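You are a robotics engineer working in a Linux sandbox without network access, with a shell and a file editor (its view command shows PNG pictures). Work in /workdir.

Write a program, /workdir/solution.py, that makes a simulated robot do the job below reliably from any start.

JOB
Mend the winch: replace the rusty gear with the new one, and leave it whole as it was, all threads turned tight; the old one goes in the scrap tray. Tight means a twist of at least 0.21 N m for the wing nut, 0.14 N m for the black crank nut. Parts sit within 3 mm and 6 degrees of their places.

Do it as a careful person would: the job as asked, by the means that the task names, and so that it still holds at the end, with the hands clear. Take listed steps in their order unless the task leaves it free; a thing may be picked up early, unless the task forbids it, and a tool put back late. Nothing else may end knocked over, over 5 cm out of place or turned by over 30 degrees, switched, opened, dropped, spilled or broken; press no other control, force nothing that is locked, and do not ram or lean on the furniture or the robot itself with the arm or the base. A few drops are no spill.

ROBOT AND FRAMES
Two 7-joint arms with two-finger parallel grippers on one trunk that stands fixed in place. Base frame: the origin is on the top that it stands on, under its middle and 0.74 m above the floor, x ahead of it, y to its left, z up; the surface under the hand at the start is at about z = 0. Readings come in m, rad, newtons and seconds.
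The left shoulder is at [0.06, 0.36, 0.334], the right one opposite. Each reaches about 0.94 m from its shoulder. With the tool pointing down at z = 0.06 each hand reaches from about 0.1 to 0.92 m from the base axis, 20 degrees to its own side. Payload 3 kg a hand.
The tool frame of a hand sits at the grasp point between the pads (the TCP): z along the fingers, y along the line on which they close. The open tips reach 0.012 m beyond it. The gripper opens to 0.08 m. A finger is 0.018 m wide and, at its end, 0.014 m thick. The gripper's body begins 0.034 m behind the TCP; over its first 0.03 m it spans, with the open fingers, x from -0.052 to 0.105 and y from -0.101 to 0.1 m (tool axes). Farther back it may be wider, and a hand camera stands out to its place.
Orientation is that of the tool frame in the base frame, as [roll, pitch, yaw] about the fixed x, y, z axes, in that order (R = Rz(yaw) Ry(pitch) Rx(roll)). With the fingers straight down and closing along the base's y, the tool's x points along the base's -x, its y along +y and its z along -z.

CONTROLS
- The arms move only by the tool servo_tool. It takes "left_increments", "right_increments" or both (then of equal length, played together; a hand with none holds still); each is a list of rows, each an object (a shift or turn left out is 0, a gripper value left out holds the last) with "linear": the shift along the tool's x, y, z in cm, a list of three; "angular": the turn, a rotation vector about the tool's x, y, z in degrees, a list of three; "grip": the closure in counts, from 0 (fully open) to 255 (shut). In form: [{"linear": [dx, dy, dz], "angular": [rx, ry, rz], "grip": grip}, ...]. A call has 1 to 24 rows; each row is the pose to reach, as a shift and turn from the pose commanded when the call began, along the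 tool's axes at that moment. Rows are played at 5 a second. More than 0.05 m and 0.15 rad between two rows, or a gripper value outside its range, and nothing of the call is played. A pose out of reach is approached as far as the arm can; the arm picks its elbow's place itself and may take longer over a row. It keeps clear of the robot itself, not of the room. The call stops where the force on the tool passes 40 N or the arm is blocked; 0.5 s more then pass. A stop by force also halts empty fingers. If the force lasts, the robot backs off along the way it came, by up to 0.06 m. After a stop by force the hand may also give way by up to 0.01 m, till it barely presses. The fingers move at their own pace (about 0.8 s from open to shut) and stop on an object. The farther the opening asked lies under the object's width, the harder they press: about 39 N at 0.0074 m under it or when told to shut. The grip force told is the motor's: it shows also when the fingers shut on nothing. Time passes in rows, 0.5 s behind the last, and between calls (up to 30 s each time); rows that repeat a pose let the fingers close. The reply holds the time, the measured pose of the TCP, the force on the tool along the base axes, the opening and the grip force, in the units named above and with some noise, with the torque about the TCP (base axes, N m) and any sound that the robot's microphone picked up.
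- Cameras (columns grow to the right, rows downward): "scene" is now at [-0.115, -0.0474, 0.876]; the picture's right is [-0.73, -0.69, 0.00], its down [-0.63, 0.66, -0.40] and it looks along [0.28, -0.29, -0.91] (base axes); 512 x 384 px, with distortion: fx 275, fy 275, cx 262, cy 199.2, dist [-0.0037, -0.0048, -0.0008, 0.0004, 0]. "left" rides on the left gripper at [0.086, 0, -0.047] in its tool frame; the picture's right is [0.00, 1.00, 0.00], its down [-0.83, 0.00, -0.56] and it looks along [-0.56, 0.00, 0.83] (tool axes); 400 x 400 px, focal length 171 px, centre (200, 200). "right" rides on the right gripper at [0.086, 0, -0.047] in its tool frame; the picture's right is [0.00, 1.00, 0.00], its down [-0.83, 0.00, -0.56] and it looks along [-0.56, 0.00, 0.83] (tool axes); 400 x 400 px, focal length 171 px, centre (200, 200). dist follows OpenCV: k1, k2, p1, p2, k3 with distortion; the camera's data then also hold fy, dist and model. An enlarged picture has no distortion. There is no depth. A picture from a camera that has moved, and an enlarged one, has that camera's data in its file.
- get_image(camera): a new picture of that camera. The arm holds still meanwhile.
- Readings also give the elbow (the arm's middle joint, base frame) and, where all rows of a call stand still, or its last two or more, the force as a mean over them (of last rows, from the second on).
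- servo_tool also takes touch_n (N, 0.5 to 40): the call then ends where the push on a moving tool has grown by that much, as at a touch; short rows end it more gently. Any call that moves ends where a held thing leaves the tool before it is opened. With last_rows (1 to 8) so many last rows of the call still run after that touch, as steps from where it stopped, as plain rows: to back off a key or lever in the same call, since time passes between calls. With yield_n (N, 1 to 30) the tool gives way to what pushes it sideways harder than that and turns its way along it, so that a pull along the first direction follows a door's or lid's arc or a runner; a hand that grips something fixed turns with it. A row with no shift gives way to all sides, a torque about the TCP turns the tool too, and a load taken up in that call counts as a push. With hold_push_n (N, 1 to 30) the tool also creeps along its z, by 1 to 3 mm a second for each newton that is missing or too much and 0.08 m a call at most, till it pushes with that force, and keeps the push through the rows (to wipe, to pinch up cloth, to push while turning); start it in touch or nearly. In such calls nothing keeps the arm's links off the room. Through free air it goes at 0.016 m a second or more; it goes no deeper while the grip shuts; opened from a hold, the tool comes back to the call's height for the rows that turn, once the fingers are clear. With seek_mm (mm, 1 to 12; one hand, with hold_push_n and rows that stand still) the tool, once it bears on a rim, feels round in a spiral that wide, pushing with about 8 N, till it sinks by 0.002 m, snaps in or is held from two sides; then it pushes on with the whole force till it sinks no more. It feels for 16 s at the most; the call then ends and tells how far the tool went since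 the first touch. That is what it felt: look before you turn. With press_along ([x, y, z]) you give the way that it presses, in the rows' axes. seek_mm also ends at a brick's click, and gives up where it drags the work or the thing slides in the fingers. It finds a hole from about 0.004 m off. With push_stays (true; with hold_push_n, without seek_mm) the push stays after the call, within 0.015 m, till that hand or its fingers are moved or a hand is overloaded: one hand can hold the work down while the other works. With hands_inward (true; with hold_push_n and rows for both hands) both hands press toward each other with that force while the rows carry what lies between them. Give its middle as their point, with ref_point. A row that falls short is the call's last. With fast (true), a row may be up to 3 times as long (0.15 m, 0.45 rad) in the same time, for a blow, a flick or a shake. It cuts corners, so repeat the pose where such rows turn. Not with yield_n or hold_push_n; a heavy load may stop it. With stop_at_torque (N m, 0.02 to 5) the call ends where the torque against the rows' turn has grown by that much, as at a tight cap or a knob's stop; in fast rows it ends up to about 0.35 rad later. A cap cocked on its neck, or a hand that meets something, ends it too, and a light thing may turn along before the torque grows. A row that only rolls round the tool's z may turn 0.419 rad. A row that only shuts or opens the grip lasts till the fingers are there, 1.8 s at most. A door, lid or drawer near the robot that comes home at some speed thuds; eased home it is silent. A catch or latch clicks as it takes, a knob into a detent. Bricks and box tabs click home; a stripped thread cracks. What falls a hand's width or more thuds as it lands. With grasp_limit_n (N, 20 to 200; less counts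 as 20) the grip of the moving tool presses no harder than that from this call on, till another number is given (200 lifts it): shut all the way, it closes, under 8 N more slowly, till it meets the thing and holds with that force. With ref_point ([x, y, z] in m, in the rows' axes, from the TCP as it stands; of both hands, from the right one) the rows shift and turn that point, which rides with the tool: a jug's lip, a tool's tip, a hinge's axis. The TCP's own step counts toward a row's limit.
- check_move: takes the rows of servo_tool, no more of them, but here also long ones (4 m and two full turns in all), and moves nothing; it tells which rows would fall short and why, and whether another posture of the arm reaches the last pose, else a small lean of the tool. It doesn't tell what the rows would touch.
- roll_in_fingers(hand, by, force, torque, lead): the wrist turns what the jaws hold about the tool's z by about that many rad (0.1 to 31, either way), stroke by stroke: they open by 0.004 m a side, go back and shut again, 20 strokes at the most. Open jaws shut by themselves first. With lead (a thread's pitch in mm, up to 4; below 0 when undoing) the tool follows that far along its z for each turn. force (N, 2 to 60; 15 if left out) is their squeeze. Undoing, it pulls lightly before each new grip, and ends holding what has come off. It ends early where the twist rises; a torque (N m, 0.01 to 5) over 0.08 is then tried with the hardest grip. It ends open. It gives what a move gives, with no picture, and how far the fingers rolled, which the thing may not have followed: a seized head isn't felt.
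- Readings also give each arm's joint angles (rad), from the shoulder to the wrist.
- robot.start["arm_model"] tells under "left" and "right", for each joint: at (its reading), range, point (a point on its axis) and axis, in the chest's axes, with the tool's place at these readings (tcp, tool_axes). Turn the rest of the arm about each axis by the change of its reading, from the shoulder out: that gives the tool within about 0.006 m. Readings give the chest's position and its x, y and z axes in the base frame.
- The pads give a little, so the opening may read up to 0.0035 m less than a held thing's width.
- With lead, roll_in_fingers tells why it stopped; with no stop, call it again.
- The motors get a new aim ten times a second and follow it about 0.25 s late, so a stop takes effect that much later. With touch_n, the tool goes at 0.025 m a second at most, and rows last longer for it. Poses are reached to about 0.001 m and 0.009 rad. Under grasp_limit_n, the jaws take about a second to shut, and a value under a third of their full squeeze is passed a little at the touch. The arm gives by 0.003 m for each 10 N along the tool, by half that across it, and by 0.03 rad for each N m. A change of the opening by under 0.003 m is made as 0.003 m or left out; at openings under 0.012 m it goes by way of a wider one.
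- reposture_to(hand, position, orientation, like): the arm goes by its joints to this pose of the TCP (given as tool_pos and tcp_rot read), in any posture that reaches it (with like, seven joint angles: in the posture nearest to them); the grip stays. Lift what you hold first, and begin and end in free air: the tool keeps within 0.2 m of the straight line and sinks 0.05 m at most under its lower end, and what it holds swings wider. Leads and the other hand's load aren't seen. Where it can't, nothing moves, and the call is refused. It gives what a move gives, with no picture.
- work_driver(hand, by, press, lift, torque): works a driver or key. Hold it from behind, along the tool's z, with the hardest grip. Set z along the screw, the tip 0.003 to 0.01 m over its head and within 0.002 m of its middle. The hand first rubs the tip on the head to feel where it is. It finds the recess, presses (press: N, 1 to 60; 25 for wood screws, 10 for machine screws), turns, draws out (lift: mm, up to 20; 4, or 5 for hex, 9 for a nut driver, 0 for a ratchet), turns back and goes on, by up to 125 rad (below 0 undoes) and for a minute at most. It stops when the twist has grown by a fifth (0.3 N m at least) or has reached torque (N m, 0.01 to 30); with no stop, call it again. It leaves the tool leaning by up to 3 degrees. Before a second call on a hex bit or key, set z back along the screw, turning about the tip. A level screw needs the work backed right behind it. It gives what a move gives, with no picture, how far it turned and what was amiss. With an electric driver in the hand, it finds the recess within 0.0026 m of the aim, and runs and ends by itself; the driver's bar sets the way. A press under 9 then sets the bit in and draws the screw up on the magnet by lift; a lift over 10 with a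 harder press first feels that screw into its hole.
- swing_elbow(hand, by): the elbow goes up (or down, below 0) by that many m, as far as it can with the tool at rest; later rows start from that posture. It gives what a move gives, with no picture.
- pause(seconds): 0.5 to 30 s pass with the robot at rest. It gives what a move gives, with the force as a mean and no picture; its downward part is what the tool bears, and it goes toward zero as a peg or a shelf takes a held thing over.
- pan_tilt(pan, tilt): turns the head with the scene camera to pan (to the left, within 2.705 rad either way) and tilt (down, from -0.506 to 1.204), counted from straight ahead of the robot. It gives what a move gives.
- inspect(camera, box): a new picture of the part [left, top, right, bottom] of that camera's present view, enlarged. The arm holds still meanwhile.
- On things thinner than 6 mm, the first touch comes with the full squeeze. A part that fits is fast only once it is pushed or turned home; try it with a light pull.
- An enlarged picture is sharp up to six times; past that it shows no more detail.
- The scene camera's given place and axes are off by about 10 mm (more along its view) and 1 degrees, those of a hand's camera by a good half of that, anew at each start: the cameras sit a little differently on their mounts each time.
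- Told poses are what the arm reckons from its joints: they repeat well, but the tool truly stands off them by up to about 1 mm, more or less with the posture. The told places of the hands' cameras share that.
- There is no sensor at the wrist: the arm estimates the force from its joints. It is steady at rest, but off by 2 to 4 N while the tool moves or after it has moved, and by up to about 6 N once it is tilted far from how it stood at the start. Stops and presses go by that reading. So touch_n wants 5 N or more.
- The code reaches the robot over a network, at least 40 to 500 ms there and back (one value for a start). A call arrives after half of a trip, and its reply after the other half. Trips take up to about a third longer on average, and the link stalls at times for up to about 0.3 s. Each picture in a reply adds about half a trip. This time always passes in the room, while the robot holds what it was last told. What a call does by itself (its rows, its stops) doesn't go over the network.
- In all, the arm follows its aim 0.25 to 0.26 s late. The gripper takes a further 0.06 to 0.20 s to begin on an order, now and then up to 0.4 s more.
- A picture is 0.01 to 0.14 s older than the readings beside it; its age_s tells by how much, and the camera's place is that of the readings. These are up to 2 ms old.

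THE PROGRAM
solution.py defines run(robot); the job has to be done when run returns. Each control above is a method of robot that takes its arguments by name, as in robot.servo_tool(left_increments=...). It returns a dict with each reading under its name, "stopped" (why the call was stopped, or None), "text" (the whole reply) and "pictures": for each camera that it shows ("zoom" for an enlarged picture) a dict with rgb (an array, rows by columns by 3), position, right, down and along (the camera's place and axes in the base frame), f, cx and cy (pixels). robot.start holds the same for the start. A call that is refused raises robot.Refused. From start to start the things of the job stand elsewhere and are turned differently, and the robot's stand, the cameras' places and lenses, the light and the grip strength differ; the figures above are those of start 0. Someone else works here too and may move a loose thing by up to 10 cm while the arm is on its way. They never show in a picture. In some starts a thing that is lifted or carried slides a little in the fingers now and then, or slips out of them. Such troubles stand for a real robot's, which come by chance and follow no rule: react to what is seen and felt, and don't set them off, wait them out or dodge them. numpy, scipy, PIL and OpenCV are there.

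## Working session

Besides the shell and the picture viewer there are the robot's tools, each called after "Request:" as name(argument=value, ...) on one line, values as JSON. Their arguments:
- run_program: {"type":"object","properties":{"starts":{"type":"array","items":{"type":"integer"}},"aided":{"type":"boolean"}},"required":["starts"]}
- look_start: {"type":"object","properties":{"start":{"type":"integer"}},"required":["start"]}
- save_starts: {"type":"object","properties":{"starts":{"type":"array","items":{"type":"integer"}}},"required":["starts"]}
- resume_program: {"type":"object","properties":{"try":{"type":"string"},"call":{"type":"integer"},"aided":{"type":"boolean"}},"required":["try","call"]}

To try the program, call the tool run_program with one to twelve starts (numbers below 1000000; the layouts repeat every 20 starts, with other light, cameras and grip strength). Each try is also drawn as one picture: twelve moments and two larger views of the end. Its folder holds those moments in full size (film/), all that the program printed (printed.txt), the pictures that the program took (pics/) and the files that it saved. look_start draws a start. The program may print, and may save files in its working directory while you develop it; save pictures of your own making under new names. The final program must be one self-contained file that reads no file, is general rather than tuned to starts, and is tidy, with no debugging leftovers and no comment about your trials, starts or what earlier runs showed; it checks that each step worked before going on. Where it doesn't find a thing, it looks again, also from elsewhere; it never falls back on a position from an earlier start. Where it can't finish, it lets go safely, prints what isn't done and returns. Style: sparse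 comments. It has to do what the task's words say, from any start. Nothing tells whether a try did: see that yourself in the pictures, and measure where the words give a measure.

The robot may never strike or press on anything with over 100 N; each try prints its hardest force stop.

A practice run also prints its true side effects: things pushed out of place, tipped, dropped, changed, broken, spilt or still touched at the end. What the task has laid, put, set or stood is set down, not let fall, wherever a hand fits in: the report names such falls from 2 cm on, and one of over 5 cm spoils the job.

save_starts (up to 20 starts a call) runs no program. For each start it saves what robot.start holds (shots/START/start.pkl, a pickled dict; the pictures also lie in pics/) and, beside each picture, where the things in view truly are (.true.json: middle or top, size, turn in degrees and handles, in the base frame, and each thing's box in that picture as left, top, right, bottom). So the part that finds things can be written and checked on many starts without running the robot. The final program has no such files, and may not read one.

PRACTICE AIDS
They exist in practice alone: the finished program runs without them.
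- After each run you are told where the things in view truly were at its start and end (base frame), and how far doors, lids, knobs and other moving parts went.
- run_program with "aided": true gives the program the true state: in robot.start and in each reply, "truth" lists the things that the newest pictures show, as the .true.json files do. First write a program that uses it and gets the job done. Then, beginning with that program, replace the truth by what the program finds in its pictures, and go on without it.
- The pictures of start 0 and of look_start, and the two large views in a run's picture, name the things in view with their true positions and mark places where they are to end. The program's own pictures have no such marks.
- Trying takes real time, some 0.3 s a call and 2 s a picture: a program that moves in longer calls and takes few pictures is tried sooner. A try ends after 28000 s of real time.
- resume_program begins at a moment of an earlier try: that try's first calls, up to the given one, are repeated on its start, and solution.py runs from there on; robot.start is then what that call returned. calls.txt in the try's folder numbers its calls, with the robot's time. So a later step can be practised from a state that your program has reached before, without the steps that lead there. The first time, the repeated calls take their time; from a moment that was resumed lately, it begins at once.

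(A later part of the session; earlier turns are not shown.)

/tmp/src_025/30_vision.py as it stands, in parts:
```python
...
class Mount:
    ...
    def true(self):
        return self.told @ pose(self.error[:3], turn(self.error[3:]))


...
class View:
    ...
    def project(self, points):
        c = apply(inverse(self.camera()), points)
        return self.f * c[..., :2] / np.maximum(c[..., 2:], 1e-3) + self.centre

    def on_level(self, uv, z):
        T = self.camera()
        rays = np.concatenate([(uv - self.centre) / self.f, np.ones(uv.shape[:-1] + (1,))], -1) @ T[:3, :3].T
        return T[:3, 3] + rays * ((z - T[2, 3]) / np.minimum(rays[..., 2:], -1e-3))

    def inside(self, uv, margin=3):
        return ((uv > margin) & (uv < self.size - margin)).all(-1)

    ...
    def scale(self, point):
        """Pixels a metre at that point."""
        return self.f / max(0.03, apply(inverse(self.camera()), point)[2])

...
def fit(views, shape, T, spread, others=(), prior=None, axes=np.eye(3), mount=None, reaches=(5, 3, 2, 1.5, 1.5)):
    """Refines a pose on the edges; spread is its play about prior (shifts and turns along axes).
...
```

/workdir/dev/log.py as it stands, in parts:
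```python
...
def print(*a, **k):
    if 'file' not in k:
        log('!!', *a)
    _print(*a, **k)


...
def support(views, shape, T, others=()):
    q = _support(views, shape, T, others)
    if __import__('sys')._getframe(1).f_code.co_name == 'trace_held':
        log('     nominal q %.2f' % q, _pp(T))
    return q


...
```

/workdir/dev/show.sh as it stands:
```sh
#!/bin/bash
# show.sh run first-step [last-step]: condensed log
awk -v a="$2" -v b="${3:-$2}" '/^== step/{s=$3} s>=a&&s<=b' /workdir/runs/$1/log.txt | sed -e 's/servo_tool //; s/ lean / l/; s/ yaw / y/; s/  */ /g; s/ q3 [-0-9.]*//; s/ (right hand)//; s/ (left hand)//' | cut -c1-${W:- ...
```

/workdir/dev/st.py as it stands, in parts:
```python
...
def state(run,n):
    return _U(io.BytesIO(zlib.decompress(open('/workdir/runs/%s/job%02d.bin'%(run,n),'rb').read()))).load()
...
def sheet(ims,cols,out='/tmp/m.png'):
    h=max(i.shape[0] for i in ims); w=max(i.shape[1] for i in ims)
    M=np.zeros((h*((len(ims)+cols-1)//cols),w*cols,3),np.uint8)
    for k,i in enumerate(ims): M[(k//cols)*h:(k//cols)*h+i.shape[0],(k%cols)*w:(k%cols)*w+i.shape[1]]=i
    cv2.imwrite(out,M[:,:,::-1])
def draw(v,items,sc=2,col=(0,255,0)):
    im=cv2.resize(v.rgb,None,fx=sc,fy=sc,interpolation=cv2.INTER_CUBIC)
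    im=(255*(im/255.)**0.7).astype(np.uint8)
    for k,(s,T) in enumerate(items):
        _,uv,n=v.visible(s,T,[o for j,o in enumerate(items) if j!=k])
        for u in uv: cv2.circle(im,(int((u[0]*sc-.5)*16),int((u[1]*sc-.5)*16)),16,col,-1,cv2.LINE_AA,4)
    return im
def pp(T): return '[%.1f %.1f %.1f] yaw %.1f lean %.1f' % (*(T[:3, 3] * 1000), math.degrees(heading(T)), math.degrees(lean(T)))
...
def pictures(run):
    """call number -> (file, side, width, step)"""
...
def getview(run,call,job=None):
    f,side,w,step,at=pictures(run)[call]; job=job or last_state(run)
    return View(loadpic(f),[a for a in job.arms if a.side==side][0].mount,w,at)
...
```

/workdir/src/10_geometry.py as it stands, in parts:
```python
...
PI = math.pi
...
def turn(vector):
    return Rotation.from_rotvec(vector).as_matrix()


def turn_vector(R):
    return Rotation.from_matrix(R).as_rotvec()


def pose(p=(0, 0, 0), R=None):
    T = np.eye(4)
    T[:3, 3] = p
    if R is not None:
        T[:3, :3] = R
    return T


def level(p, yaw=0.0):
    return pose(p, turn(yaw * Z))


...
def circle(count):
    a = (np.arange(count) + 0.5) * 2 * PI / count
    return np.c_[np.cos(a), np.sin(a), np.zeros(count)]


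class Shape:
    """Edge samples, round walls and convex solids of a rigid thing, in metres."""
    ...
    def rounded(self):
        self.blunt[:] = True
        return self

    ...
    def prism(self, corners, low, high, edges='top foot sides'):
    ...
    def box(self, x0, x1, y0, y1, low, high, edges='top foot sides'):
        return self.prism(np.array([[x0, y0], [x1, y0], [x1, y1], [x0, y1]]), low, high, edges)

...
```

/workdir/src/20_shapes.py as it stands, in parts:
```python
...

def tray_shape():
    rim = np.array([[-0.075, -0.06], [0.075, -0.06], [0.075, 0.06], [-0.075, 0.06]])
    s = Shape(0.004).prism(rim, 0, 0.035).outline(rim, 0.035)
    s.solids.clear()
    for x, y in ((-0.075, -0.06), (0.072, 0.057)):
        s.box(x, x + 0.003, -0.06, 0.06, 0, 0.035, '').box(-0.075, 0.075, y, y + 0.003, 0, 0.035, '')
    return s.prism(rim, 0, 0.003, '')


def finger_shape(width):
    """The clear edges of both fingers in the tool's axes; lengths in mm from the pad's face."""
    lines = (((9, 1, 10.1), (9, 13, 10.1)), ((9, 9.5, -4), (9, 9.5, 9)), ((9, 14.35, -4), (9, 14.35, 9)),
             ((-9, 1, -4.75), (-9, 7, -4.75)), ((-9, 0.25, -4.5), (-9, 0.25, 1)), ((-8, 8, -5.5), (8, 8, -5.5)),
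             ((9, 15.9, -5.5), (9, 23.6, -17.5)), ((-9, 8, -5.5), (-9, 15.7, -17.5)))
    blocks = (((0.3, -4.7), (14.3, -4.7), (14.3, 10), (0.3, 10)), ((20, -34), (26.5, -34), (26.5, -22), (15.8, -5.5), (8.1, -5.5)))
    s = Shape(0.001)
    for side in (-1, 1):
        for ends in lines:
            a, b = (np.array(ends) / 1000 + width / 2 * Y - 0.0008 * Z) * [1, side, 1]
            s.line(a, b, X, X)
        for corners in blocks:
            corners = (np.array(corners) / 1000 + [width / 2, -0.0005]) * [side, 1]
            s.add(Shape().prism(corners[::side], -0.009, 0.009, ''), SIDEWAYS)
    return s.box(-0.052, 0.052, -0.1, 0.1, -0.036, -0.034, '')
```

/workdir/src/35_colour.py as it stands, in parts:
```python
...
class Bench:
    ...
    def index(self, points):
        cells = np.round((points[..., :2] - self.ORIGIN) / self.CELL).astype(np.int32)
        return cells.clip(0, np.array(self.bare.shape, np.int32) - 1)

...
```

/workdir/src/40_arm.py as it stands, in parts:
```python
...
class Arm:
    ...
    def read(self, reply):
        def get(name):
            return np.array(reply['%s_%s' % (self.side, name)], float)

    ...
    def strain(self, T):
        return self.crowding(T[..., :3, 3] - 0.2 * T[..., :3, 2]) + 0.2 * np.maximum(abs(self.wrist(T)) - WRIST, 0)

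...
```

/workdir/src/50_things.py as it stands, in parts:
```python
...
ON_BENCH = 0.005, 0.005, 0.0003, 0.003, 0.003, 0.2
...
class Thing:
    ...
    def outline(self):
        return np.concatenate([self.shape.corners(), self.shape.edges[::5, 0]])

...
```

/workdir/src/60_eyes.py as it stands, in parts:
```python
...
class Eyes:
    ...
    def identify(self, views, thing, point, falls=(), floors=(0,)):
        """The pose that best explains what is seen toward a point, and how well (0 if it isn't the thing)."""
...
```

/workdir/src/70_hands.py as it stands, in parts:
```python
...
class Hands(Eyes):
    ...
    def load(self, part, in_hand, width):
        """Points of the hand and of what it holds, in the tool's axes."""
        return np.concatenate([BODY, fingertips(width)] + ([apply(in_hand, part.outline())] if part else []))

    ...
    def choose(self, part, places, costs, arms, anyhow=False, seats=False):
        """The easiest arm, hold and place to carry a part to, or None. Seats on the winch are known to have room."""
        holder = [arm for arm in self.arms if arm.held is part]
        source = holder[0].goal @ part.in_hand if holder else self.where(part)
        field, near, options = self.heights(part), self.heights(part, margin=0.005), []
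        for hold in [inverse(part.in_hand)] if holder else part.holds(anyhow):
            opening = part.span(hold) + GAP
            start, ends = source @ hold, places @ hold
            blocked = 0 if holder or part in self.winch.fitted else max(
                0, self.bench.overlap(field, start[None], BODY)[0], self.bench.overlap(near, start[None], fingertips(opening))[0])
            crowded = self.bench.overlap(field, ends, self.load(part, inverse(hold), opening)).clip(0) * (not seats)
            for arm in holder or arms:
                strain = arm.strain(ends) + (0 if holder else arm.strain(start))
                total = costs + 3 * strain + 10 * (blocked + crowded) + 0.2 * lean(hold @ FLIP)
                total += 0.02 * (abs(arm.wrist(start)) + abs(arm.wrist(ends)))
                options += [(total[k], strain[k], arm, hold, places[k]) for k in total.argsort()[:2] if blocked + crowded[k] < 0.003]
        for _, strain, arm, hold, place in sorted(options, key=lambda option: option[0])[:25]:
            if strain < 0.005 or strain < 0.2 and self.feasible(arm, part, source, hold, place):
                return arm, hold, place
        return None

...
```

View /tmp/m.png

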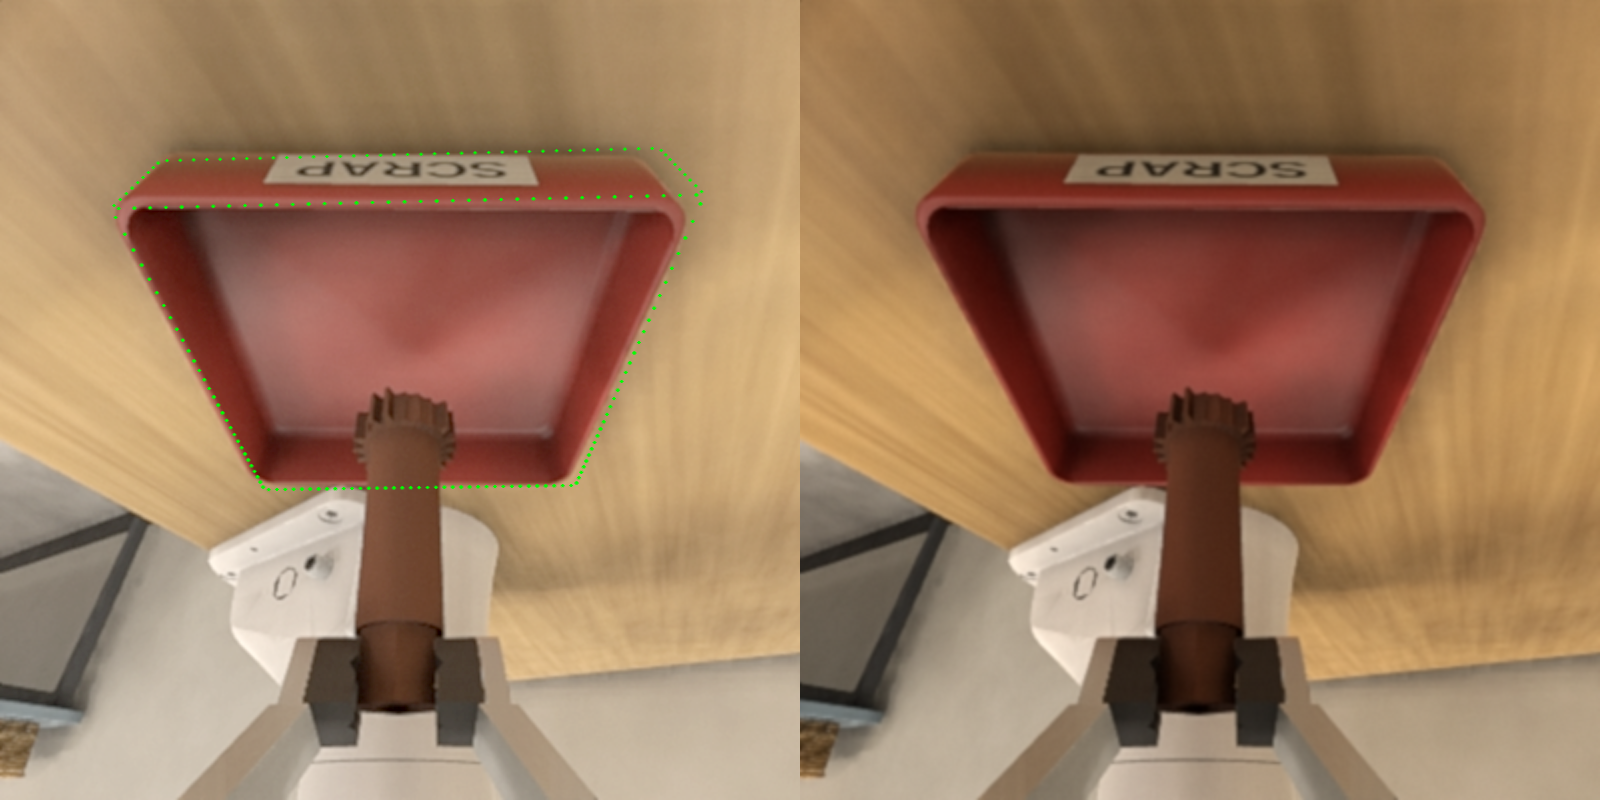

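```bash
cd /workdir; ls shots/10/pics; python3 - <<'E'
import json,glob
for f in sorted(glob.glob('shots/*/pics/*.true.json'))[:12]:
    d=json.load(open(f)); d=d if isinstance(d,list) else d.get('things',d)
    for t in d:
        if 'tray' in str(t.get('name')): print(f,t)
E
for r in runs/02[3-6]*; do grep -H -B1 "match n438" $r/log.txt | grep -v "^--" | tail -2 | cut -c1-150; done; grep -h "T scrap" runs/026_start10[25]/log.txt runs/026_start110/log.txt
```

```text
000_left.json
000_left.png
000_left.true.json
000_right.json
000_right.png
000_right.true.json
000_scene.json
000_scene.png
000_scene.true.json
shots/0/pics/000_left.true.json {'name': 'scrap tray', 'centre': [0.384, -0.506, 0.018], 'size': [0.15, 0.12, 0.035], 'yaw': -118.0, 'tilt': 0, 'foot_top_z': [0.0, 0.035]}
shots/0/pics/000_right.true.json {'name': 'scrap tray', 'centre': [0.384, -0.506, 0.018], 'size': [0.15, 0.12, 0.035], 'yaw': -118.0, 'tilt': 0, 'foot_top_z': [0.0, 0.035], 'box': [147, 40, 239, 142]}
shots/0/pics/000_scene.true.json {'name': 'scrap tray', 'centre': [0.384, -0.506, 0.018], 'size': [0.15, 0.12, 0.035], 'yaw': -118.0, 'tilt': 0, 'foot_top_z': [0.0, 0.035], 'box': [233, 110, 278, 148]}
shots/1/pics/000_left.true.json {'name': 'scrap tray', 'centre': [0.237, -0.622, 0.018], 'size': [0.15, 0.12, 0.035], 'yaw': -93.0, 'tilt': 0, 'foot_top_z': [0.0, 0.035]}
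shots/1/pics/000_right.true.json {'name': 'scrap tray', 'centre': [0.237, -0.622, 0.018], 'size': [0.15, 0.12, 0.035], 'yaw': -93.0, 'tilt': 0, 'foot_top_z': [0.0, 0.035], 'box': [0, 0, 119, 99]}
shots/1/pics/000_scene.true.json {'name': 'scrap tray', 'centre': [0.237, -0.622, 0.018], 'size': [0.15, 0.12, 0.035], 'yaw': -93.0, 'tilt': 0, 'foot_top_z': [0.0, 0.035], 'box': [313, 134, 357, 164]}
runs/025_start10/log.txt-     match n228 [331.8 85.9 0.0] yaw 51.4 lean 0.0 q 0.41 (0.2s)
runs/025_start10/log.txt:     match n438 [151.0 -193.6 -0.0] yaw 154.5 lean 0.0 q 0.54 (0.3s)
runs/025_start12/log.txt-     match n228 [397.0 -228.0 -0.0] yaw 29.4 lean 0.0 q 0.57 (0.4s)
runs/025_start12/log.txt:     match n438 [344.4 -466.7 -0.0] yaw 123.7 lean 0.0 q 0.50 (0.9s)
runs/025_start16/log.txt-     match n228 [313.1 37.6 -0.0] yaw 34.1 lean 0.0 q 0.39 (0.2s)
runs/025_start16/log.txt:     match n438 [113.7 -157.2 -0.0] yaw 10.1 lean 0.0 q 0.59 (0.3s)
runs/025_start21/log.txt-     match n228 [578.1 -201.4 0.0] yaw 16.7 lean 0.0 q 0.19 (0.1s)
runs/025_start21/log.txt:     match n438 [235.8 -621.9 -0.0] yaw 86.6 lean 0.0 q 0.55 (0.3s)
runs/025_start23/log.txt-     match n228 [291.4 206.0 -0.0] yaw 5.3 lean 0.0 q 0.31 (0.3s)
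runs/025_start23/log.txt:     match n438 [231.4 -154.7 -0.0] yaw 18.8 lean 0.0 q 0.51 (0.8s)
runs/025_start5/log.txt-     match n228 [361.1 -6.5 0.0] yaw 5.5 lean 0.0 q 0.28 (0.6s)
runs/025_start5/log.txt:     match n438 [292.0 -176.0 -0.0] yaw 96.5 lean 0.0 q 0.60 (1.1s)
runs/026_start102/log.txt-        T rusty gear [0.231, -0.548, 0.096] y-101.0 t1 z0.052
runs/026_start102/log.txt:     match n438 [231.3 -550.3 -0.1] yaw 109.1 lean 0.0 q 0.80 (0.3s)
runs/026_start105/log.txt-        T rusty gear [0.306, -0.154, 0.09] y-119.0 t30 z0.042
runs/026_start105/log.txt:     match n438 [291.3 -176.3 -0.0] yaw 95.2 lean 0.0 q 0.53 (0.3s)
runs/026_start107/log.txt-     match n228 [180.0 -246.2 -0.0] yaw 40.8 lean 0.0 q 0.60 (0.4s)
runs/026_start107/log.txt:     match n438 [316.3 -121.3 -0.0] yaw 163.5 lean 0.0 q 0.43 (0.9s)
runs/026_start110/log.txt:     match n438 [154.4 -210.4 0.0] yaw 63.3 lean 0.0 q 0.40 (0.4s)
runs/026_start110/log.txt:     match n438 [154.4 -211.0 0.0] yaw 64.0 lean 0.0 q 0.39 (0.4s)
runs/026_start112/log.txt-     match n228 [265.3 55.7 -0.0] yaw 39.8 lean 0.0 q 0.42 (0.8s)
runs/026_start112/log.txt:     match n438 [343.3 -468.5 -0.0] yaw 122.5 lean 0.0 q 0.53 (2.2s)
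runs/026_start116/log.txt-  #271 inspect camer=left box=[109, 77, 322, 290]
runs/026_start116/log.txt:     match n438 [111.5 -154.0 -0.0] yaw 11.4 lean 0.0 q 0.56 (0.5s)
        T scrap tray [0.232, -0.55, 0.018] y-71.0 t0 z0.0
        T scrap tray [0.291, -0.176, 0.018] y-85.0 t0 z0.0
        T scrap tray [0.151, -0.19, 0.018] y154.0 t0 z0.0grep: runs/023_start12/log.txt: No such file or directory
grep: runs/023_start16/log.txt: No such file or directory
grep: runs/024_start12/log.txt: No such file or directory
```

```bash
cd /workdir; W=190 dev/show.sh 026_start105 9 | head -70;  W=190 dev/show.sh 026_start102 9 | tail -24
```

```text
== step 9 scrap after call 248
 > choose rusty gear 
 plan ('right', '[0.0 0.0 85.0] y-150.0 l0.0', '[307.8 -173.8 3.0] yaw -115.2 lean 0.0')
 > grasp right rusty gear 
 #249 right=3 t518 [524.3 -153.9 134.8] y60.0 l0.2 f[-0. 1. -0.] tq 0.12 w 65.6 q7 -0.58
 #250 right=15 t522 [333.7 166.8 134.2] y115.3 l0.3 f[-1. 0. 2.] tq 0.03 w 30.8 q7 -0.71
 #251 swing_elbow hand=right by=0.2 t523 [333.8 166.5 134.2] y115.3 l0.1 f[1. 2. 1.] tq -0.09 w 30.8 q7 -0.86
 #253 inspect camer=right box=[84, 54, 323, 293]
 match n792 [336.6 195.5 0.0] y-94.6 l0.0 q 0.78 (0.4s)
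 > trace_fitted rusty gear
 match n228 [334.2 166.6 11.9] y-94.7 l0.1 q 0.77 (0.0s)
 #254 right=1 t526 [333.7 166.5 134.2] y115.3 l0.1 f[1. 2. 1.] tq -0.10 w 30.8 q7 -0.86
 #255 right=8 touch=8 t528 [334.3 166.9 96.5] y115.3 l0.1 f[-1. 1. 1.] tq -0.08 w 30.8 q7 -0.86
 #256 right=1 t529 [334.3 166.8 96.6] y115.3 l0.1 f[-2. 1. 1.] tq -0.08 w 16.8 q7 -0.86
 > lift right rusty gear
 #257 right=22 touch=12 t534 [334.3 167.3 205.0] y115.3 l0.2 f[ 0. 1. -0.] tq 0.04 w 16.5 q7 -0.88
 SLID? rusty gear [-0.1 0.4 10.9] tilt 0 vs 0.1
 #258 right=14 t538 [307.3 -173.8 137.3] y94.8 l0.3 f[-0. 0. -2.] tq 0.00 w 16.5 q7 -0.96
 SLID? rusty gear [-19.1 -0.1 6.1] tilt 30 vs 0.2
 #260 inspect camer=right box=[108, 46, 335, 273]
 T wing nut [0.23, 0.141, 0.01] y-180.0 t0 z0.0 & [0.209, 0.0, 0.01] y-60.0 t0 z0.0
 T rusty gear [0.306, -0.154, 0.09] y-119.0 t30 z0.042
 match n438 [291.3 -176.3 -0.0] y95.2 l0.0 q 0.53 (0.3s)
 > set_down right 
 #261 right=2 t540 [305.9 -174.5 102.3] y95.4 l0.3 f[-1. 2. -1.] tq 0.02 w 16.5 q7 -0.97
 SLID? rusty gear [-18.9 0.2 6.1] tilt 30 vs 0.2
 > trace_held right
 #263 inspect camer=right box=[116, 157, 295, 336]
 T wing nut [0.23, 0.141, 0.01] y-180.0 t0 z0.0
 T rusty gear [0.304, -0.156, 0.055] y-118.0 t30 z0.007
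 nominal q 0.19 [306.2 -175.1 18.0] y-114.6 l0.2
 match n228 [302.3 -133.1 18.2] y-114.5 l31.1 q 0.61 (0.2s)
 hold [-6.8 -4.0 93.8] y-150.0 l31.4 slid True change [ 1.79 -0.06 11.83] [ -0.01 -31.3 -0.01] world [302.2 -133.0 18.3] yaw -114.6 lean 31.1
 #264 right=5 t543 [305.5 -167.1 111.6] y95.1 l31.5 f[-2. 1. -2.] tq 0.23 w 16.5 q7 -0.39
 #265 right=5 touch=6 t544 [305.4 -167.2 98.2] y95.1 l31.3 f[-3. 0. 1.] tq 0.29 w 16.5 q7 -0.36 STOP row 5: touch; line
 T rusty gear [0.306, -0.176, 0.048] y-115.0 t1 z0.004
 #266 right=1 t545 [305.4 -167.1 98.2] y95.1 l31.3 f[-3. 0. 3.] tq 0.30 w 30.4 q7 -0.36
 #267 right=2 t546 [304.4 -167.2 127.9] y95.0 l31.3 f[-4. -0. -1.] tq 0.27 w 30.4 q7 -0.43
 #269 inspect camer=right box=[151, 191, 252, 292]
 T rusty gear [0.306, -0.176, 0.048] y-115.0 t0 z0.004
 match n228 [305.9 -175.9 3.1] y-114.6 l0.1 q 0.57 (0.2s)
 #296 right=10 touch=8 t621 [429.8 -280.7 86.8] y29.9 l19.8 f[ 0. -0. 0.] tq 0.05 w 30.5 q7 -0.13
 #297 right=1 t622 [429.6 -280.6 86.9] y29.9 l19.8 f[0. 0. 0.] tq 0.04 w 17.0 q7 -0.13
 > lift right rusty gear
 #298 right=3 touch=12 t623 [429.9 -280.1 99.1] y29.9 l19.8 f[-0. -0. -2.] tq -0.05 w 17.0 q7 -0.14
 #299 right=13 t627 [230.6 -548.9 139.4] y-11.2 l19.7 f[ 2. -0. -2.] tq -0.02 w 17.0 q7 -0.27
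 #301 inspect camer=right box=[89, 103, 300, 314]
 T rusty gear [0.231, -0.548, 0.096] y-101.0 t1 z0.052
 match n438 [231.3 -550.3 -0.1] y109.1 l0.0 q 0.80 (0.3s)
 > set_down right 
 #302 right=2 t630 [231.8 -549.5 104.8] y-11.2 l19.5 f[ 0. -1. -1.] tq -0.02 w 17.0 q7 -0.25
 > trace_held right
 #304 inspect camer=right box=[123, 193, 268, 338]
 T rusty gear [0.231, -0.549, 0.061] y-101.0 t1 z0.017
 nominal q 0.52 [231.8 -549.1 17.5] y-101.2 l0.5
 match n228 [231.4 -549.0 18.6] y-101.3 l0.7 q 0.60 (0.2s)
 hold [0.0 0.1 86.9] y90.0 l19.8 slid False change [0. 0. 0.] [0. 0. 0.] world [231.9 -549.2 17.4] yaw -101.2 lean 0.3
 #305 right=1 t633 [231.5 -549.4 104.3] y-11.1 l19.5 f[-0. -0. -2.] tq 0.04 w 17.0 q7 -0.25
 #306 right=5 touch=6 t634 [232.2 -550.4 90.6] y-11.1 l19.5 f[1. 1. 1.] tq -0.03 w 17.0 q7 -0.24 STOP row 5: touch; line
 T rusty gear [0.232, -0.55, 0.048] y-101.0 t1 z0.004
 #307 right=1 t636 [232.2 -550.3 90.6] y-10.6 l19.5 f[1. 0. 1.] tq 0.01 w 30.7 q7 -0.25
 #308 right=1 t637 [231.7 -549.9 121.0] y-10.6 l19.4 f[-1. 0. 0.] tq -0.20 w 30.7 q7 -0.27
 #310 inspect camer=right box=[138, 184, 256, 302]
 T rusty gear [0.232, -0.549, 0.048] y-101.0 t0 z0.004
 match n228 [232.0 -549.8 3.2] y-102.5 l0.3 q 0.53 (0.1s)
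```

```bash
cd /workdir; cat > /tmp/t.py <<'E'
exec(open('/workdir/dev/st.py').read())
def tray(a=.075,b=.06,h=.035,t=.003,r=.008,rough=.0005,foot=0.0,inner=True,floor=False):
    def rim(inset):
        arcs=circle(12)[:,:2]
        return np.sign(arcs)*[a-r,b-r]+(r-inset)*arcs/math.cos(PI/12)
    s=Shape(0.004,rough).prism(rim(0),foot,h,'top foot').rounded()
    if inner: s.outline(rim(t),h)
    if floor: s.outline(rim(t),.004)
    s.solids.clear()
    for x, y in ((-a, -b), (a-t, b-t)):
        s.box(x, x + t, -b+r/2, b-r/2, 0, h, '').box(-a+r/2, a-r/2, y, y + t, 0, h, '')
    return s.prism(rim(0), 0, 0.004, '')
V=[]
for run,c,p,y in (('026_start102',301,(.2313,-.5503),109),('026_start105',260,(.2913,-.1763),95),('026_start110',285,(.151,-.19),154),('026_start110',290,(.151,-.19),154)):
    job=state(run,9); V.append((getview(run,c,job),level([*p,0],math.radians(y))))
if __name__=='__main__':
    ims=[]
    for kw in [{},dict(t=.002),dict(t=.004),dict(a=.074,b=.059),dict(a=.076,b=.061),dict(h=.034),dict(h=.036),dict(r=.006),dict(r=.011),dict(foot=.002),dict(rough=.001),dict(floor=True)]:
        s=tray(**kw); qs=[]
        for v,T in V:
            T2=fit([v],s,T,ON_BENCH); qs.append(support([v],s,T2))
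            if not kw: ims.append(draw(v,[(s,T2)],2)); print(pp(T2))
        print(kw,np.round(qs,2))
    sheet(ims,2)
E
python3 /tmp/t.py
```

```text
[231.2 -550.6 -0.0] yaw 109.0 lean 0.0
[291.1 -176.4 -0.0] yaw 95.2 lean 0.0
[150.7 -190.5 -0.0] yaw 154.2 lean 0.0
[151.8 -188.7 0.0] yaw 154.1 lean 0.0
{} [0.65 0.55 0.45 0.55]
{'t': 0.002} [0.6  0.48 0.54 0.54]
{'t': 0.004} [0.45 0.41 0.42 0.44]
{'a': 0.074, 'b': 0.059} [0.61 0.55 0.44 0.5 ]
{'a': 0.076, 'b': 0.061} [0.48 0.51 0.38 0.5 ]
{'h': 0.034} [0.6  0.59 0.46 0.58]
{'h': 0.036} [0.61 0.56 0.38 0.55]
{'r': 0.006} [0.62 0.55 0.43 0.51]
{'r': 0.011} [0.74 0.59 0.43 0.58]
{'foot': 0.002} [0.65 0.55 0.48 0.55]
{'rough': 0.001} [0.75 0.67 0.51 0.55]
{'floor': True} [0.58 0.48 0.47 0.5 ]
```

View /tmp/m.png

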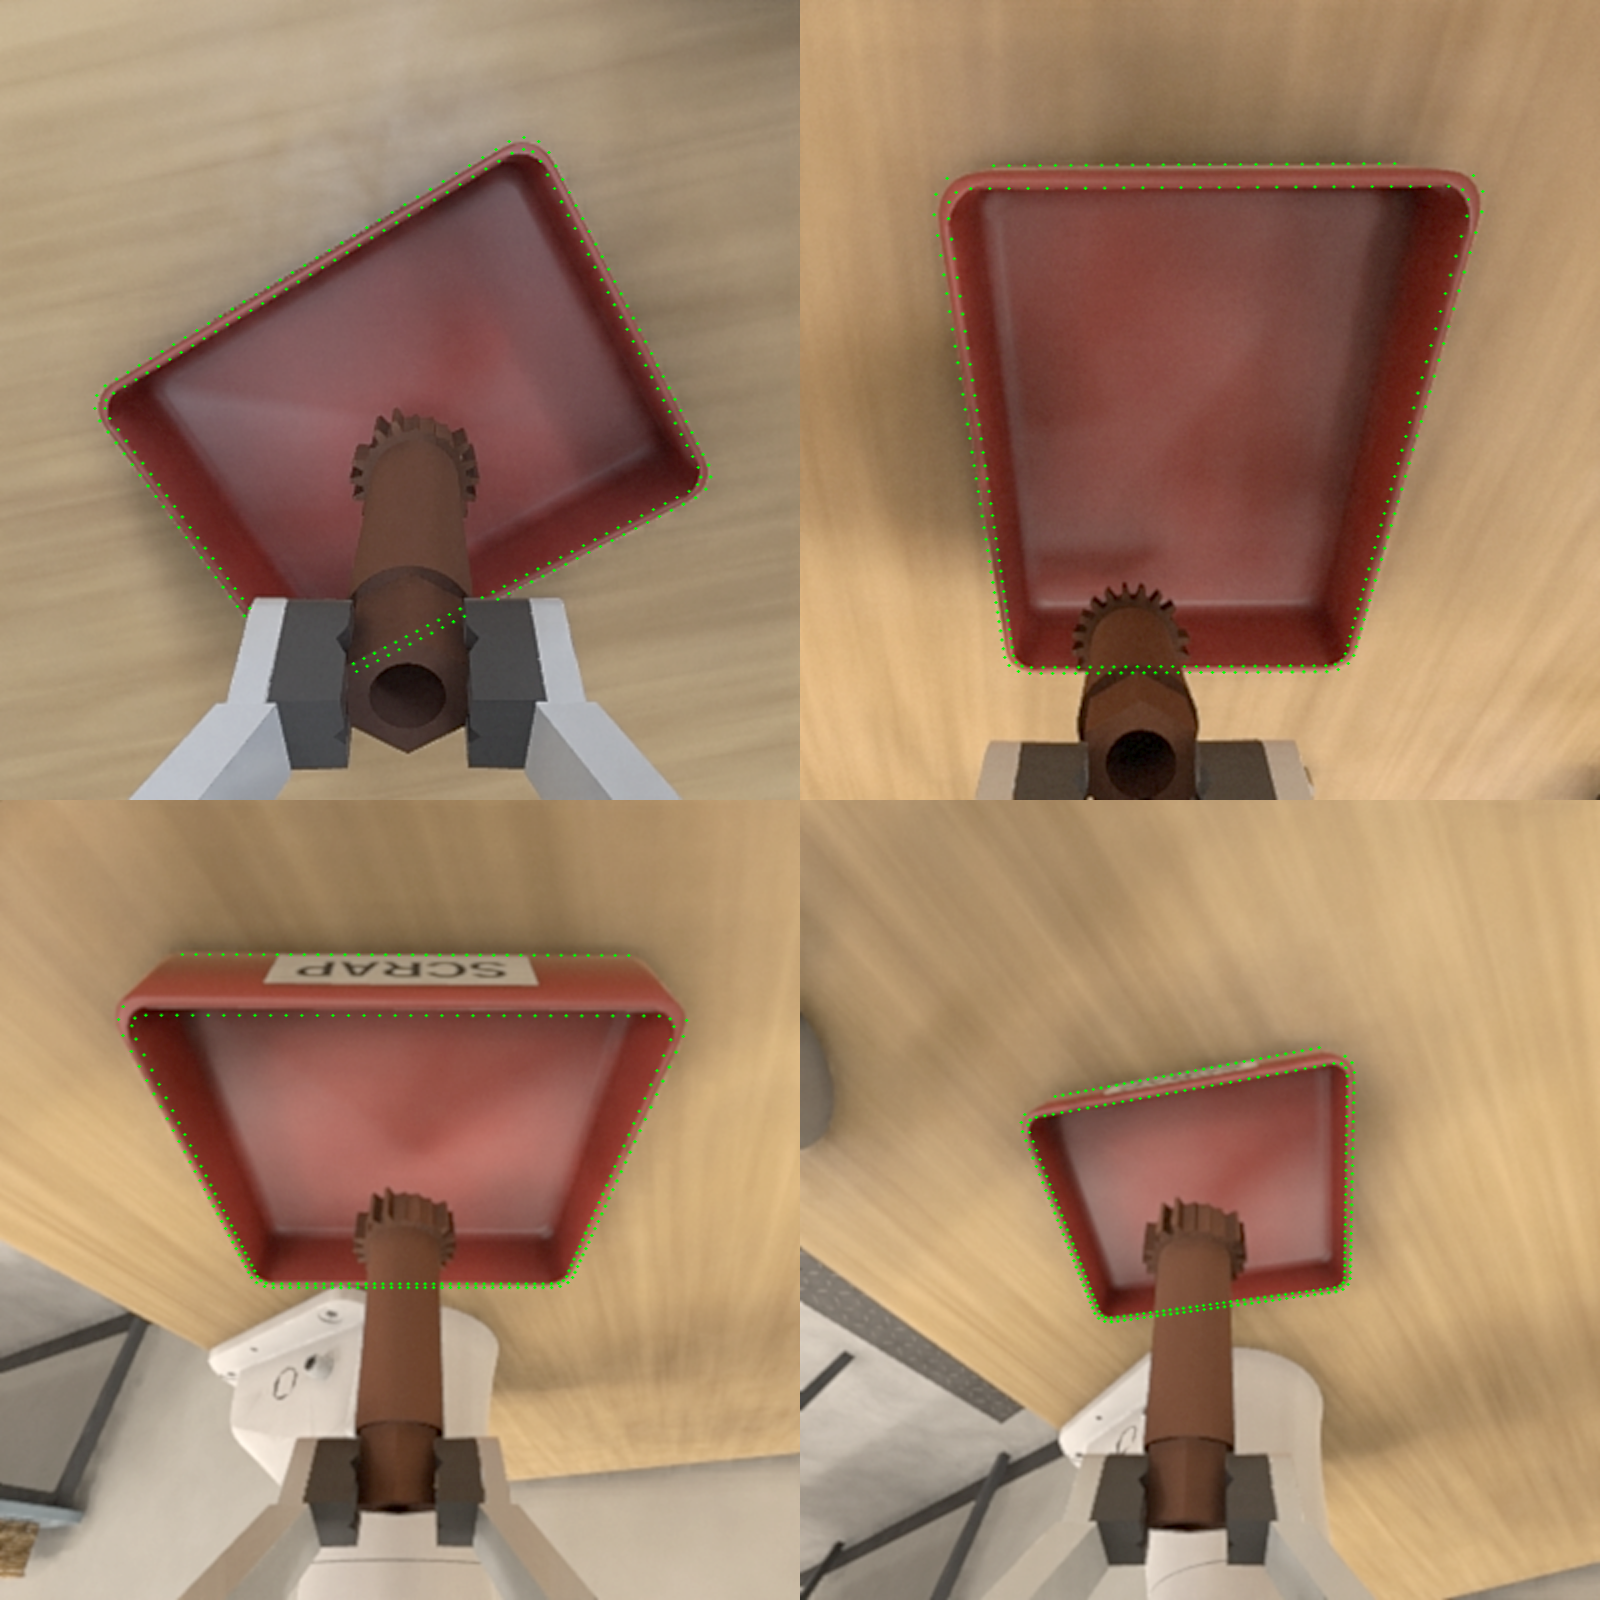

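```bash
cd /workdir; cat > /tmp/t2.py <<'E'
exec(open('/tmp/t.py').read().split("if __name__")[0])
import glob
W=[]
for run in ['026_start102','026_start105','026_start107','026_start110','026_start112','026_start116','025_start21','025_start23']:
    job=state(run,2)
    for c,p in pictures(run).items():
        if p[3]==1:
            v=getview(run,c,job); x=job.tray.pose[:3,3]
            if v.inside(v.project(x),30) and v.scale(x)>330: W.append((v,job.tray.pose))
print(len(W))
def score(s):
    a=[support([v],s,fit([v],s,T,ON_BENCH)) for v,T in V]; b=[support([v],s,fit([v],s,T,ON_BENCH)) for v,T in W]
    return np.mean(a),np.mean(b),a,b
print('old',score(tray_shape())[:2])
kw=dict(a=.0745,b=.0595,h=.0345,t=.0025,r=.01,foot=.001,rough=.001)
best=sum(score(tray(**kw))[:2])
for it in range(2):
    for k,d in (('a',.0004),('b',.0004),('h',.0005),('t',.0004),('r',.0015),('foot',.001)):
        for sg in (1,-1):
            k2=dict(kw); k2[k]+=sg*d; sc=sum(score(tray(**k2))[:2])
            if sc>best: best,kw=sc,k2; break
    print(kw,best)
s=score(tray(**kw)); print(np.round(s[2],2),np.round(s[3],2))
kw['inner']=False
s=score(tray(**kw)); print(np.round(s[2],2),np.round(s[3],2))
E
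python3 /tmp/t2.py
```

```text
16
old (np.float64(0.5423446867631069), np.float64(0.5414704875593906))
{'a': 0.0749, 'b': 0.059899999999999995, 'h': 0.0345, 't': 0.0021, 'r': 0.0115, 'foot': 0.002, 'rough': 0.001} 1.4122122790705327
{'a': 0.0749, 'b': 0.0595, 'h': 0.0345, 't': 0.0017, 'r': 0.0115, 'foot': 0.003, 'rough': 0.001} 1.4369317045285022
[0.78 0.79 0.64 0.58] [0.76 0.78 0.66 0.69 0.75 0.65 0.7  0.8  0.76 0.7  0.77 0.8  0.72 0.76 0.87 0.65]
[0.8  0.84 0.72 0.52] [0.71 0.66 0.51 0.72 0.58 0.51 0.65 0.85 0.7  0.72 0.64 0.88 0.61 0.57 0.79 0.52]
```

```bash
cd /workdir; W=330 dev/show.sh 026_start110 9 | sed -n '70,140p' | grep -v match | cut -c1-330
```

```text
 #288 swing_elbow hand=left by=0.2 t584 [151.2 -189.1 195.6] y-124.9 l1.2 f[-0. -0. -1.] tq 0.00 w 17.0 q7 -0.65
 T rusty gear [0.158, -0.18, 0.154] y145.0 t19 z0.108
 > on_bench left scrap tray 0.1200
 #290 inspect camer=left box=[37, 0, 351, 314]
 T rusty gear [0.158, -0.18, 0.155] y145.0 t19 z0.109
 #292 inspect camer=left box=[64, 20, 328, 284]
 #294 inspect camer=left box=[57, 0, 351, 294]
 > choose rusty gear 
 plan ('left', '[-0.0 -1.9 86.2] y90.0 l20.1', '[158.0 -186.4 3.0] yaw 153.9 lean 0.0')
 #295 left_=4 t591 [157.8 -184.4 134.6] y-115.3 l21.0 f[-0. -1. -3.] tq -0.14 w 17.0 q7 -0.74
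 #296 left_=1 t592 [159.3 -184.9 139.5] y-116.4 l20.4 f[ 1. -1. -4.] tq -0.33 w 17.0 q7 -0.76
 #297 swing_elbow hand=left by=0.2 t593 [159.0 -184.9 139.4] y-116.3 l20.0 f[-1. -0. -4.] tq -0.11 w 17.0 q7 -0.97
 T rusty gear [0.158, -0.187, 0.097] y154.0 t0 z0.053
 #299 inspect camer=left box=[61, 5, 320, 264]
!! Trying again: the scrap tray is not where it was
 > recover
 > lift left rusty gear
 #300 left_=3 touch=12 t596 [158.7 -185.1 150.9] y-116.3 l20.0 f[-2. -2. -3.] tq 0.05 w 17.0 q7 -0.97
 > find scrap tray
 #301 left_=4 t598 [150.6 -201.8 174.8] y-124.1 l4.5 f[ 0. -2. -2.] tq -0.24 w 17.0 q7 -0.73
 #302 left_=1 t598 [150.6 -201.9 174.7] y-124.1 l4.5 f[ 0. -2. -2.] tq -0.26 w 17.0 q7 -0.73
 #303 left_=1 t599 [150.5 -201.9 174.7] y-124.1 l4.5 f[ 0. -2. -2.] tq -0.25 w 17.0 q7 -0.73
!! Trying again: the left arm fell short
 > recover
 > lift left rusty gear
 #304 left_=3 touch=12 t602 [150.9 -201.9 186.7] y-124.1 l4.5 f[ 1. -1. -4.] tq -0.17 w 17.0 q7 -1.05
 > find scrap tray
 #305 left_=2 t603 [150.9 -201.9 186.7] y-124.1 l4.5 f[ 1. -1. -4.] tq -0.18 w 17.0 q7 -1.05
 #306 left_=1 t604 [150.9 -201.9 186.7] y-124.1 l4.5 f[ 1. -1. -4.] tq -0.17 w 17.0 q7 -1.05
 #307 left_=1 t605 [150.9 -201.9 186.7] y-124.1 l4.5 f[ 1. -1. -4.] tq -0.18 w 17.0 q7 -1.05
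!! Trying again: the left arm fell short
 > recover
 > lift left rusty gear
 #308 left_=3 touch=12 t606 [150.9 -201.9 186.7] y-124.1 l4.5 f[ 1. -1. -4.] tq -0.15 w 17.0 q7 -1.05
 #309 left_=3 touch=6 t607 [151.3 -202.3 174.9] y-124.1 l4.5 f[ 0. -1. -4.] tq -0.02 w 17.0 q7 -1.07
 #310 left_=1 t608 [150.2 -201.8 175.0] y-124.1 l4.5 f[ 1. -2. -1.] tq -0.09 w 31.1 q7 -1.07
 #311 left_=1 t609 [150.3 -201.6 186.5] y-124.1 l4.5 f[ 1. -1. 0.] tq -0.22 w 31.1 q7 -1.04
!! Trying again: the left arm fell short
 > recover
 > find scrap tray
 #312 left_=1 t610 [150.5 -201.7 186.4] y-124.1 l4.5 f[ 1. -1. 0.] tq -0.22 w 31.1 q7 -1.04
 #313 left_=1 t611 [150.4 -201.7 186.4] y-124.1 l4.5 f[ 1. -1. 0.] tq -0.24 w 31.1 q7 -1.04
 #314 left_=1 t612 [150.5 -201.7 186.4] y-124.1 l4.5 f[ 1. -1. 0.] tq -0.24 w 31.1 q7 -1.04
!! Trying again: the left arm fell short
 > give_up
 #315 right=1 t613 [303.2 -611.8 329.7] y-0.9 l0.2 f[-0. 0. 0.] tq -0.02 w 44.8 q7 -0.60
 #316 left_=1 t614 [150.5 -201.7 186.4] y-124.1 l4.5 f[ 1. -1. 0.] tq -0.22 w 44.8 q7 -1.04
 #317 left_=5 t615 [150.5 -201.7 186.4] y-124.1 l4.5 f[ 0. -1. 0.] tq -0.22 w 44.8 q7 -1.04
!! Stopped: too many setbacks. Not done: scrap the rusty gear, fit the new gear, fit the cover plate, fit the wing nut, fit the wing nut, fit the crank, fit the black nut, put the winch back, clear the hands.
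!! steps 9
```

```bash
cd /workdir; W=200 dev/show.sh 026_start116 12 | grep -v "match n" | head -60
```

```text
== step 12 screw_on wing nut after call 329
 > start_thread wing nut
 > choose wing nut 
 plan ('left', '[0.0 0.0 24.0] y0.0 l0.0', '[340.5 142.3 58.0] yaw -117.3 lean 0.0')
 > grasp left wing nut 
 #330 left_=2 t741 [318.8 100.3 134.4] y-117.4 l0.0 f[ 1. -0. -0.] tq -0.06 w 65.8 q7 -1.33
 #331 left_=8 t744 [490.4 200.5 134.7] y-59.6 l0.1 f[ 1. -0. 1.] tq 0.02 w 17.0 q7 -0.67
 #333 inspect camer=left box=[166, 143, 241, 218]
 #334 left_=1 t747 [491.1 200.2 134.6] y-59.7 l0.1 f[ 1. -0. -0.] tq 0.03 w 17.0 q7 -0.67
 #335 left_=3 t748 [491.3 200.3 48.9] y-59.7 l0.1 f[ 1. -1. 1.] tq -0.07 w 17.0 q7 -0.61
 #337 inspect camer=left box=[146, 181, 264, 299]
 #338 left_=1 t752 [490.9 200.0 48.9] y-59.2 l0.1 f[ 1. -1. 1.] tq -0.06 w 17.0 q7 -0.60
 #339 left_=6 touch=8 t754 [491.1 200.0 23.5] y-59.2 l0.1 f[2. 0. 1.] tq 0.07 w 17.0 q7 -0.59
 #340 left_=1 t755 [491.1 200.1 23.6] y-59.2 l0.1 f[2. 0. 1.] tq 0.08 w 2.4 q7 -0.59
 > lift left wing nut
 #341 left_=3 touch=12 t757 [491.0 200.0 36.2] y-59.2 l0.1 f[ 1. -0. -1.] tq -0.10 w 2.4 q7 -0.59
 > align wing nut 0.0100
 #342 left_=10 t759 [394.4 163.8 71.8] y-15.5 l0.2 f[ 3. 1. -0.] tq -0.10 w 0.0 q7 0.22 STOP row 7: the held thing left the tool; the commanded pose is now the measured one
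 SLID? wing nut [-27.5 -7.5 50.7] tilt 90 vs 0.3
 T wing nut [0.419, 0.149, 0.007] y20.0 t90 z-0.005 & [0.41, -0.08, 0.01] y0.0 t0 z0.0
!! Trying again: the wing nut slipped out of the fingers
 > recover
 #343 left_=1 t761 [394.6 163.8 71.9] y-15.5 l0.2 f[ 3. 1. -0.] tq -0.09 w 6.0 q7 0.22
 #344 left_=3 t762 [394.6 163.5 135.0] y-15.5 l0.2 f[ 0. -0. -0.] tq -0.07 w 6.0 q7 0.26
 > find wing nut
 #345 left_=9 t765 [394.9 163.0 199.9] y-75.3 l0.1 f[ 1. -0. 0.] tq 0.01 w 6.0 q7 -0.75
 > on_seat left wing nut
 > on_bench left wing nut 0.1200
 #347 inspect camer=left box=[104, 30, 303, 229]
 #349 inspect camer=left box=[168, 123, 234, 189]
 #351 inspect camer=left box=[182, 139, 248, 205]
 #353 inspect camer=left box=[120, 148, 186, 214]
 #355 inspect camer=left box=[130, 173, 196, 239]
 #357 inspect camer=left box=[88, 121, 154, 187]
 #359 inspect camer=left box=[87, 147, 153, 213]
 #360 left_=13 t796 [394.4 163.6 200.1] y16.6 l0.1 f[ 1. 0. -0.] tq -0.01 w 6.0 q7 0.79
 > on_seat left wing nut
 > on_bench left wing nut 0.1200
 #362 inspect camer=left box=[104, 29, 304, 229]
 #364 inspect camer=left box=[169, 123, 235, 189]
 #366 inspect camer=left box=[154, 137, 220, 203]
 #368 inspect camer=left box=[164, 87, 230, 153]
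 #370 inspect camer=left box=[225, 125, 291, 191]
 #372 inspect camer=left box=[115, 80, 181, 146]
 #374 inspect camer=left box=[178, 27, 253, 102]
 #375 left_=24 t827 [394.5 163.4 199.8] y-159.9 l0.1 f[1. 0. 1.] tq 0.01 w 6.0 q7 -2.16
 #376 left_=1 t828 [394.4 163.2 199.7] y-167.0 l0.1 f[1. 0. 1.] tq -0.01 w 6.0 q7 -2.28
 > on_seat left wing nut
 > on_bench left wing nut 0.1500
 #378 inspect camer=left box=[80, 0, 322, 242]
 #380 inspect camer=left box=[168, 123, 234, 189]
 #382 inspect camer=left box=[183, 110, 249, 176]
 #384 inspect camer=left box=[113, 125, 179, 191]
 #386 inspect camer=left box=[213, 150, 279, 216]
 #388 inspect camer=left box=[176, 181, 242, 247]
 #390 inspect camer=left box=[161, 185, 227, 251]
 #391 left_=19 t859 [395.2 163.7 301.0] y-29.5 l0.1 f[ 2. -1. 0.] tq -0.02 w 6.0 q7 0.01
 > on_seat left wing nut
 > on_bench left wing nut 0.3500
 #393 inspect camer=left box=[0, 0, 400, 400]
```

```bash
cd /workdir; python3 - <<'E'
import re
p='src/20_shapes.py'; s=open(p).read()
old=s[s.index('def tray_shape():'):s.index('def finger_shape')]
new='''def tray_shape():
    arcs = circle(12)[:, :2]
    outer, inner = (np.sign(arcs) * [0.0635, 0.0482] + radius * arcs for radius in (0.0119, 0.0099))
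    s = Shape(0.004, 0.001).prism(outer, 0.003, 0.0345, 'top foot').rounded().outline(inner, 0.0345)
    s.solids.clear()
    for x, y in ((-0.075, -0.06), (0.073, 0.058)):
        s.box(x, x + 0.002, -0.054, 0.054, 0, 0.0345, '').box(-0.069, 0.069, y, y + 0.002, 0, 0.0345, '')
    return s.prism(outer, 0, 0.004, '')


'''
open(p,'w').write(s.replace(old,new))
p='src/70_hands.py'; s=open(p).read()
s=s.replace('''                options += [(total[k], strain[k], arm, hold, places[k]) for k in total.argsort()[:2] if blocked + crowded[k] < 0.003]
''','''                best = [k for k in total.argsort() if blocked + crowded[k] < 0.003][:2]
                options += [(total[k], strain[k], arm, hold, places[k]) for k in best]
''')
open(p,'w').write(s)
E
cat > /tmp/t3.py <<'E'
exec(open('/workdir/dev/st.py').read())
import time
job=state('026_start116',12)
w=job.wings[0]; 
print([pp(x.pose) for x in job.wings])
w.lost=True
falls=[turn_vector(turn(1.57*X)@turn(r*Z)) for r in (-.35,0,.35)]+[2.1*X]
ims=[]
for c in (349,351,364,366,380,382):
    v=getview('026_start116',c,job); t=time.time()
    p=v.on_level(v.centre*0+v.size/2,0.01)
    q,T=job.identify([v],w,p,falls,(0,.009,.058))
    print(c,p,'%.2f'%q,T is not None and pp(T),T is not None and T[2,:3],'%.1fs'%(time.time()-t))
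    ims.append(draw(v,[(w.shape,T)] if T is not None else [],1.3))
sheet(ims,3)
E
python3 /tmp/t3.py
```

```text
['[490.4 200.1 0.0] yaw -59.9 lean 0.0', '[410.1 -80.0 0.0] yaw 0.8 lean 0.0']
349 [0.3922 0.167  0.01  ] 0.00 False False 1.9s
351 [0.4185 0.1486 0.01  ] 0.69 [415.7 156.7 7.4] yaw 40.2 lean 89.9 [0.3402 0.9404 0.0011] 1.9s
364 [0.3906 0.1622 0.01  ] 0.00 False False 1.9s
366 [0.4171 0.147  0.01  ] 0.69 [415.7 157.9 7.4] yaw 41.2 lean 90.3 [ 0.3561  0.9344 -0.006 ] 1.9s
380 [0.399  0.1659 0.01  ] 0.00 False False 2.0s
382 [0.4209 0.1502 0.01  ] 0.79 [415.8 157.5 7.4] yaw 39.3 lean 89.1 [0.3255 0.9454 0.0154] 2.0s
```

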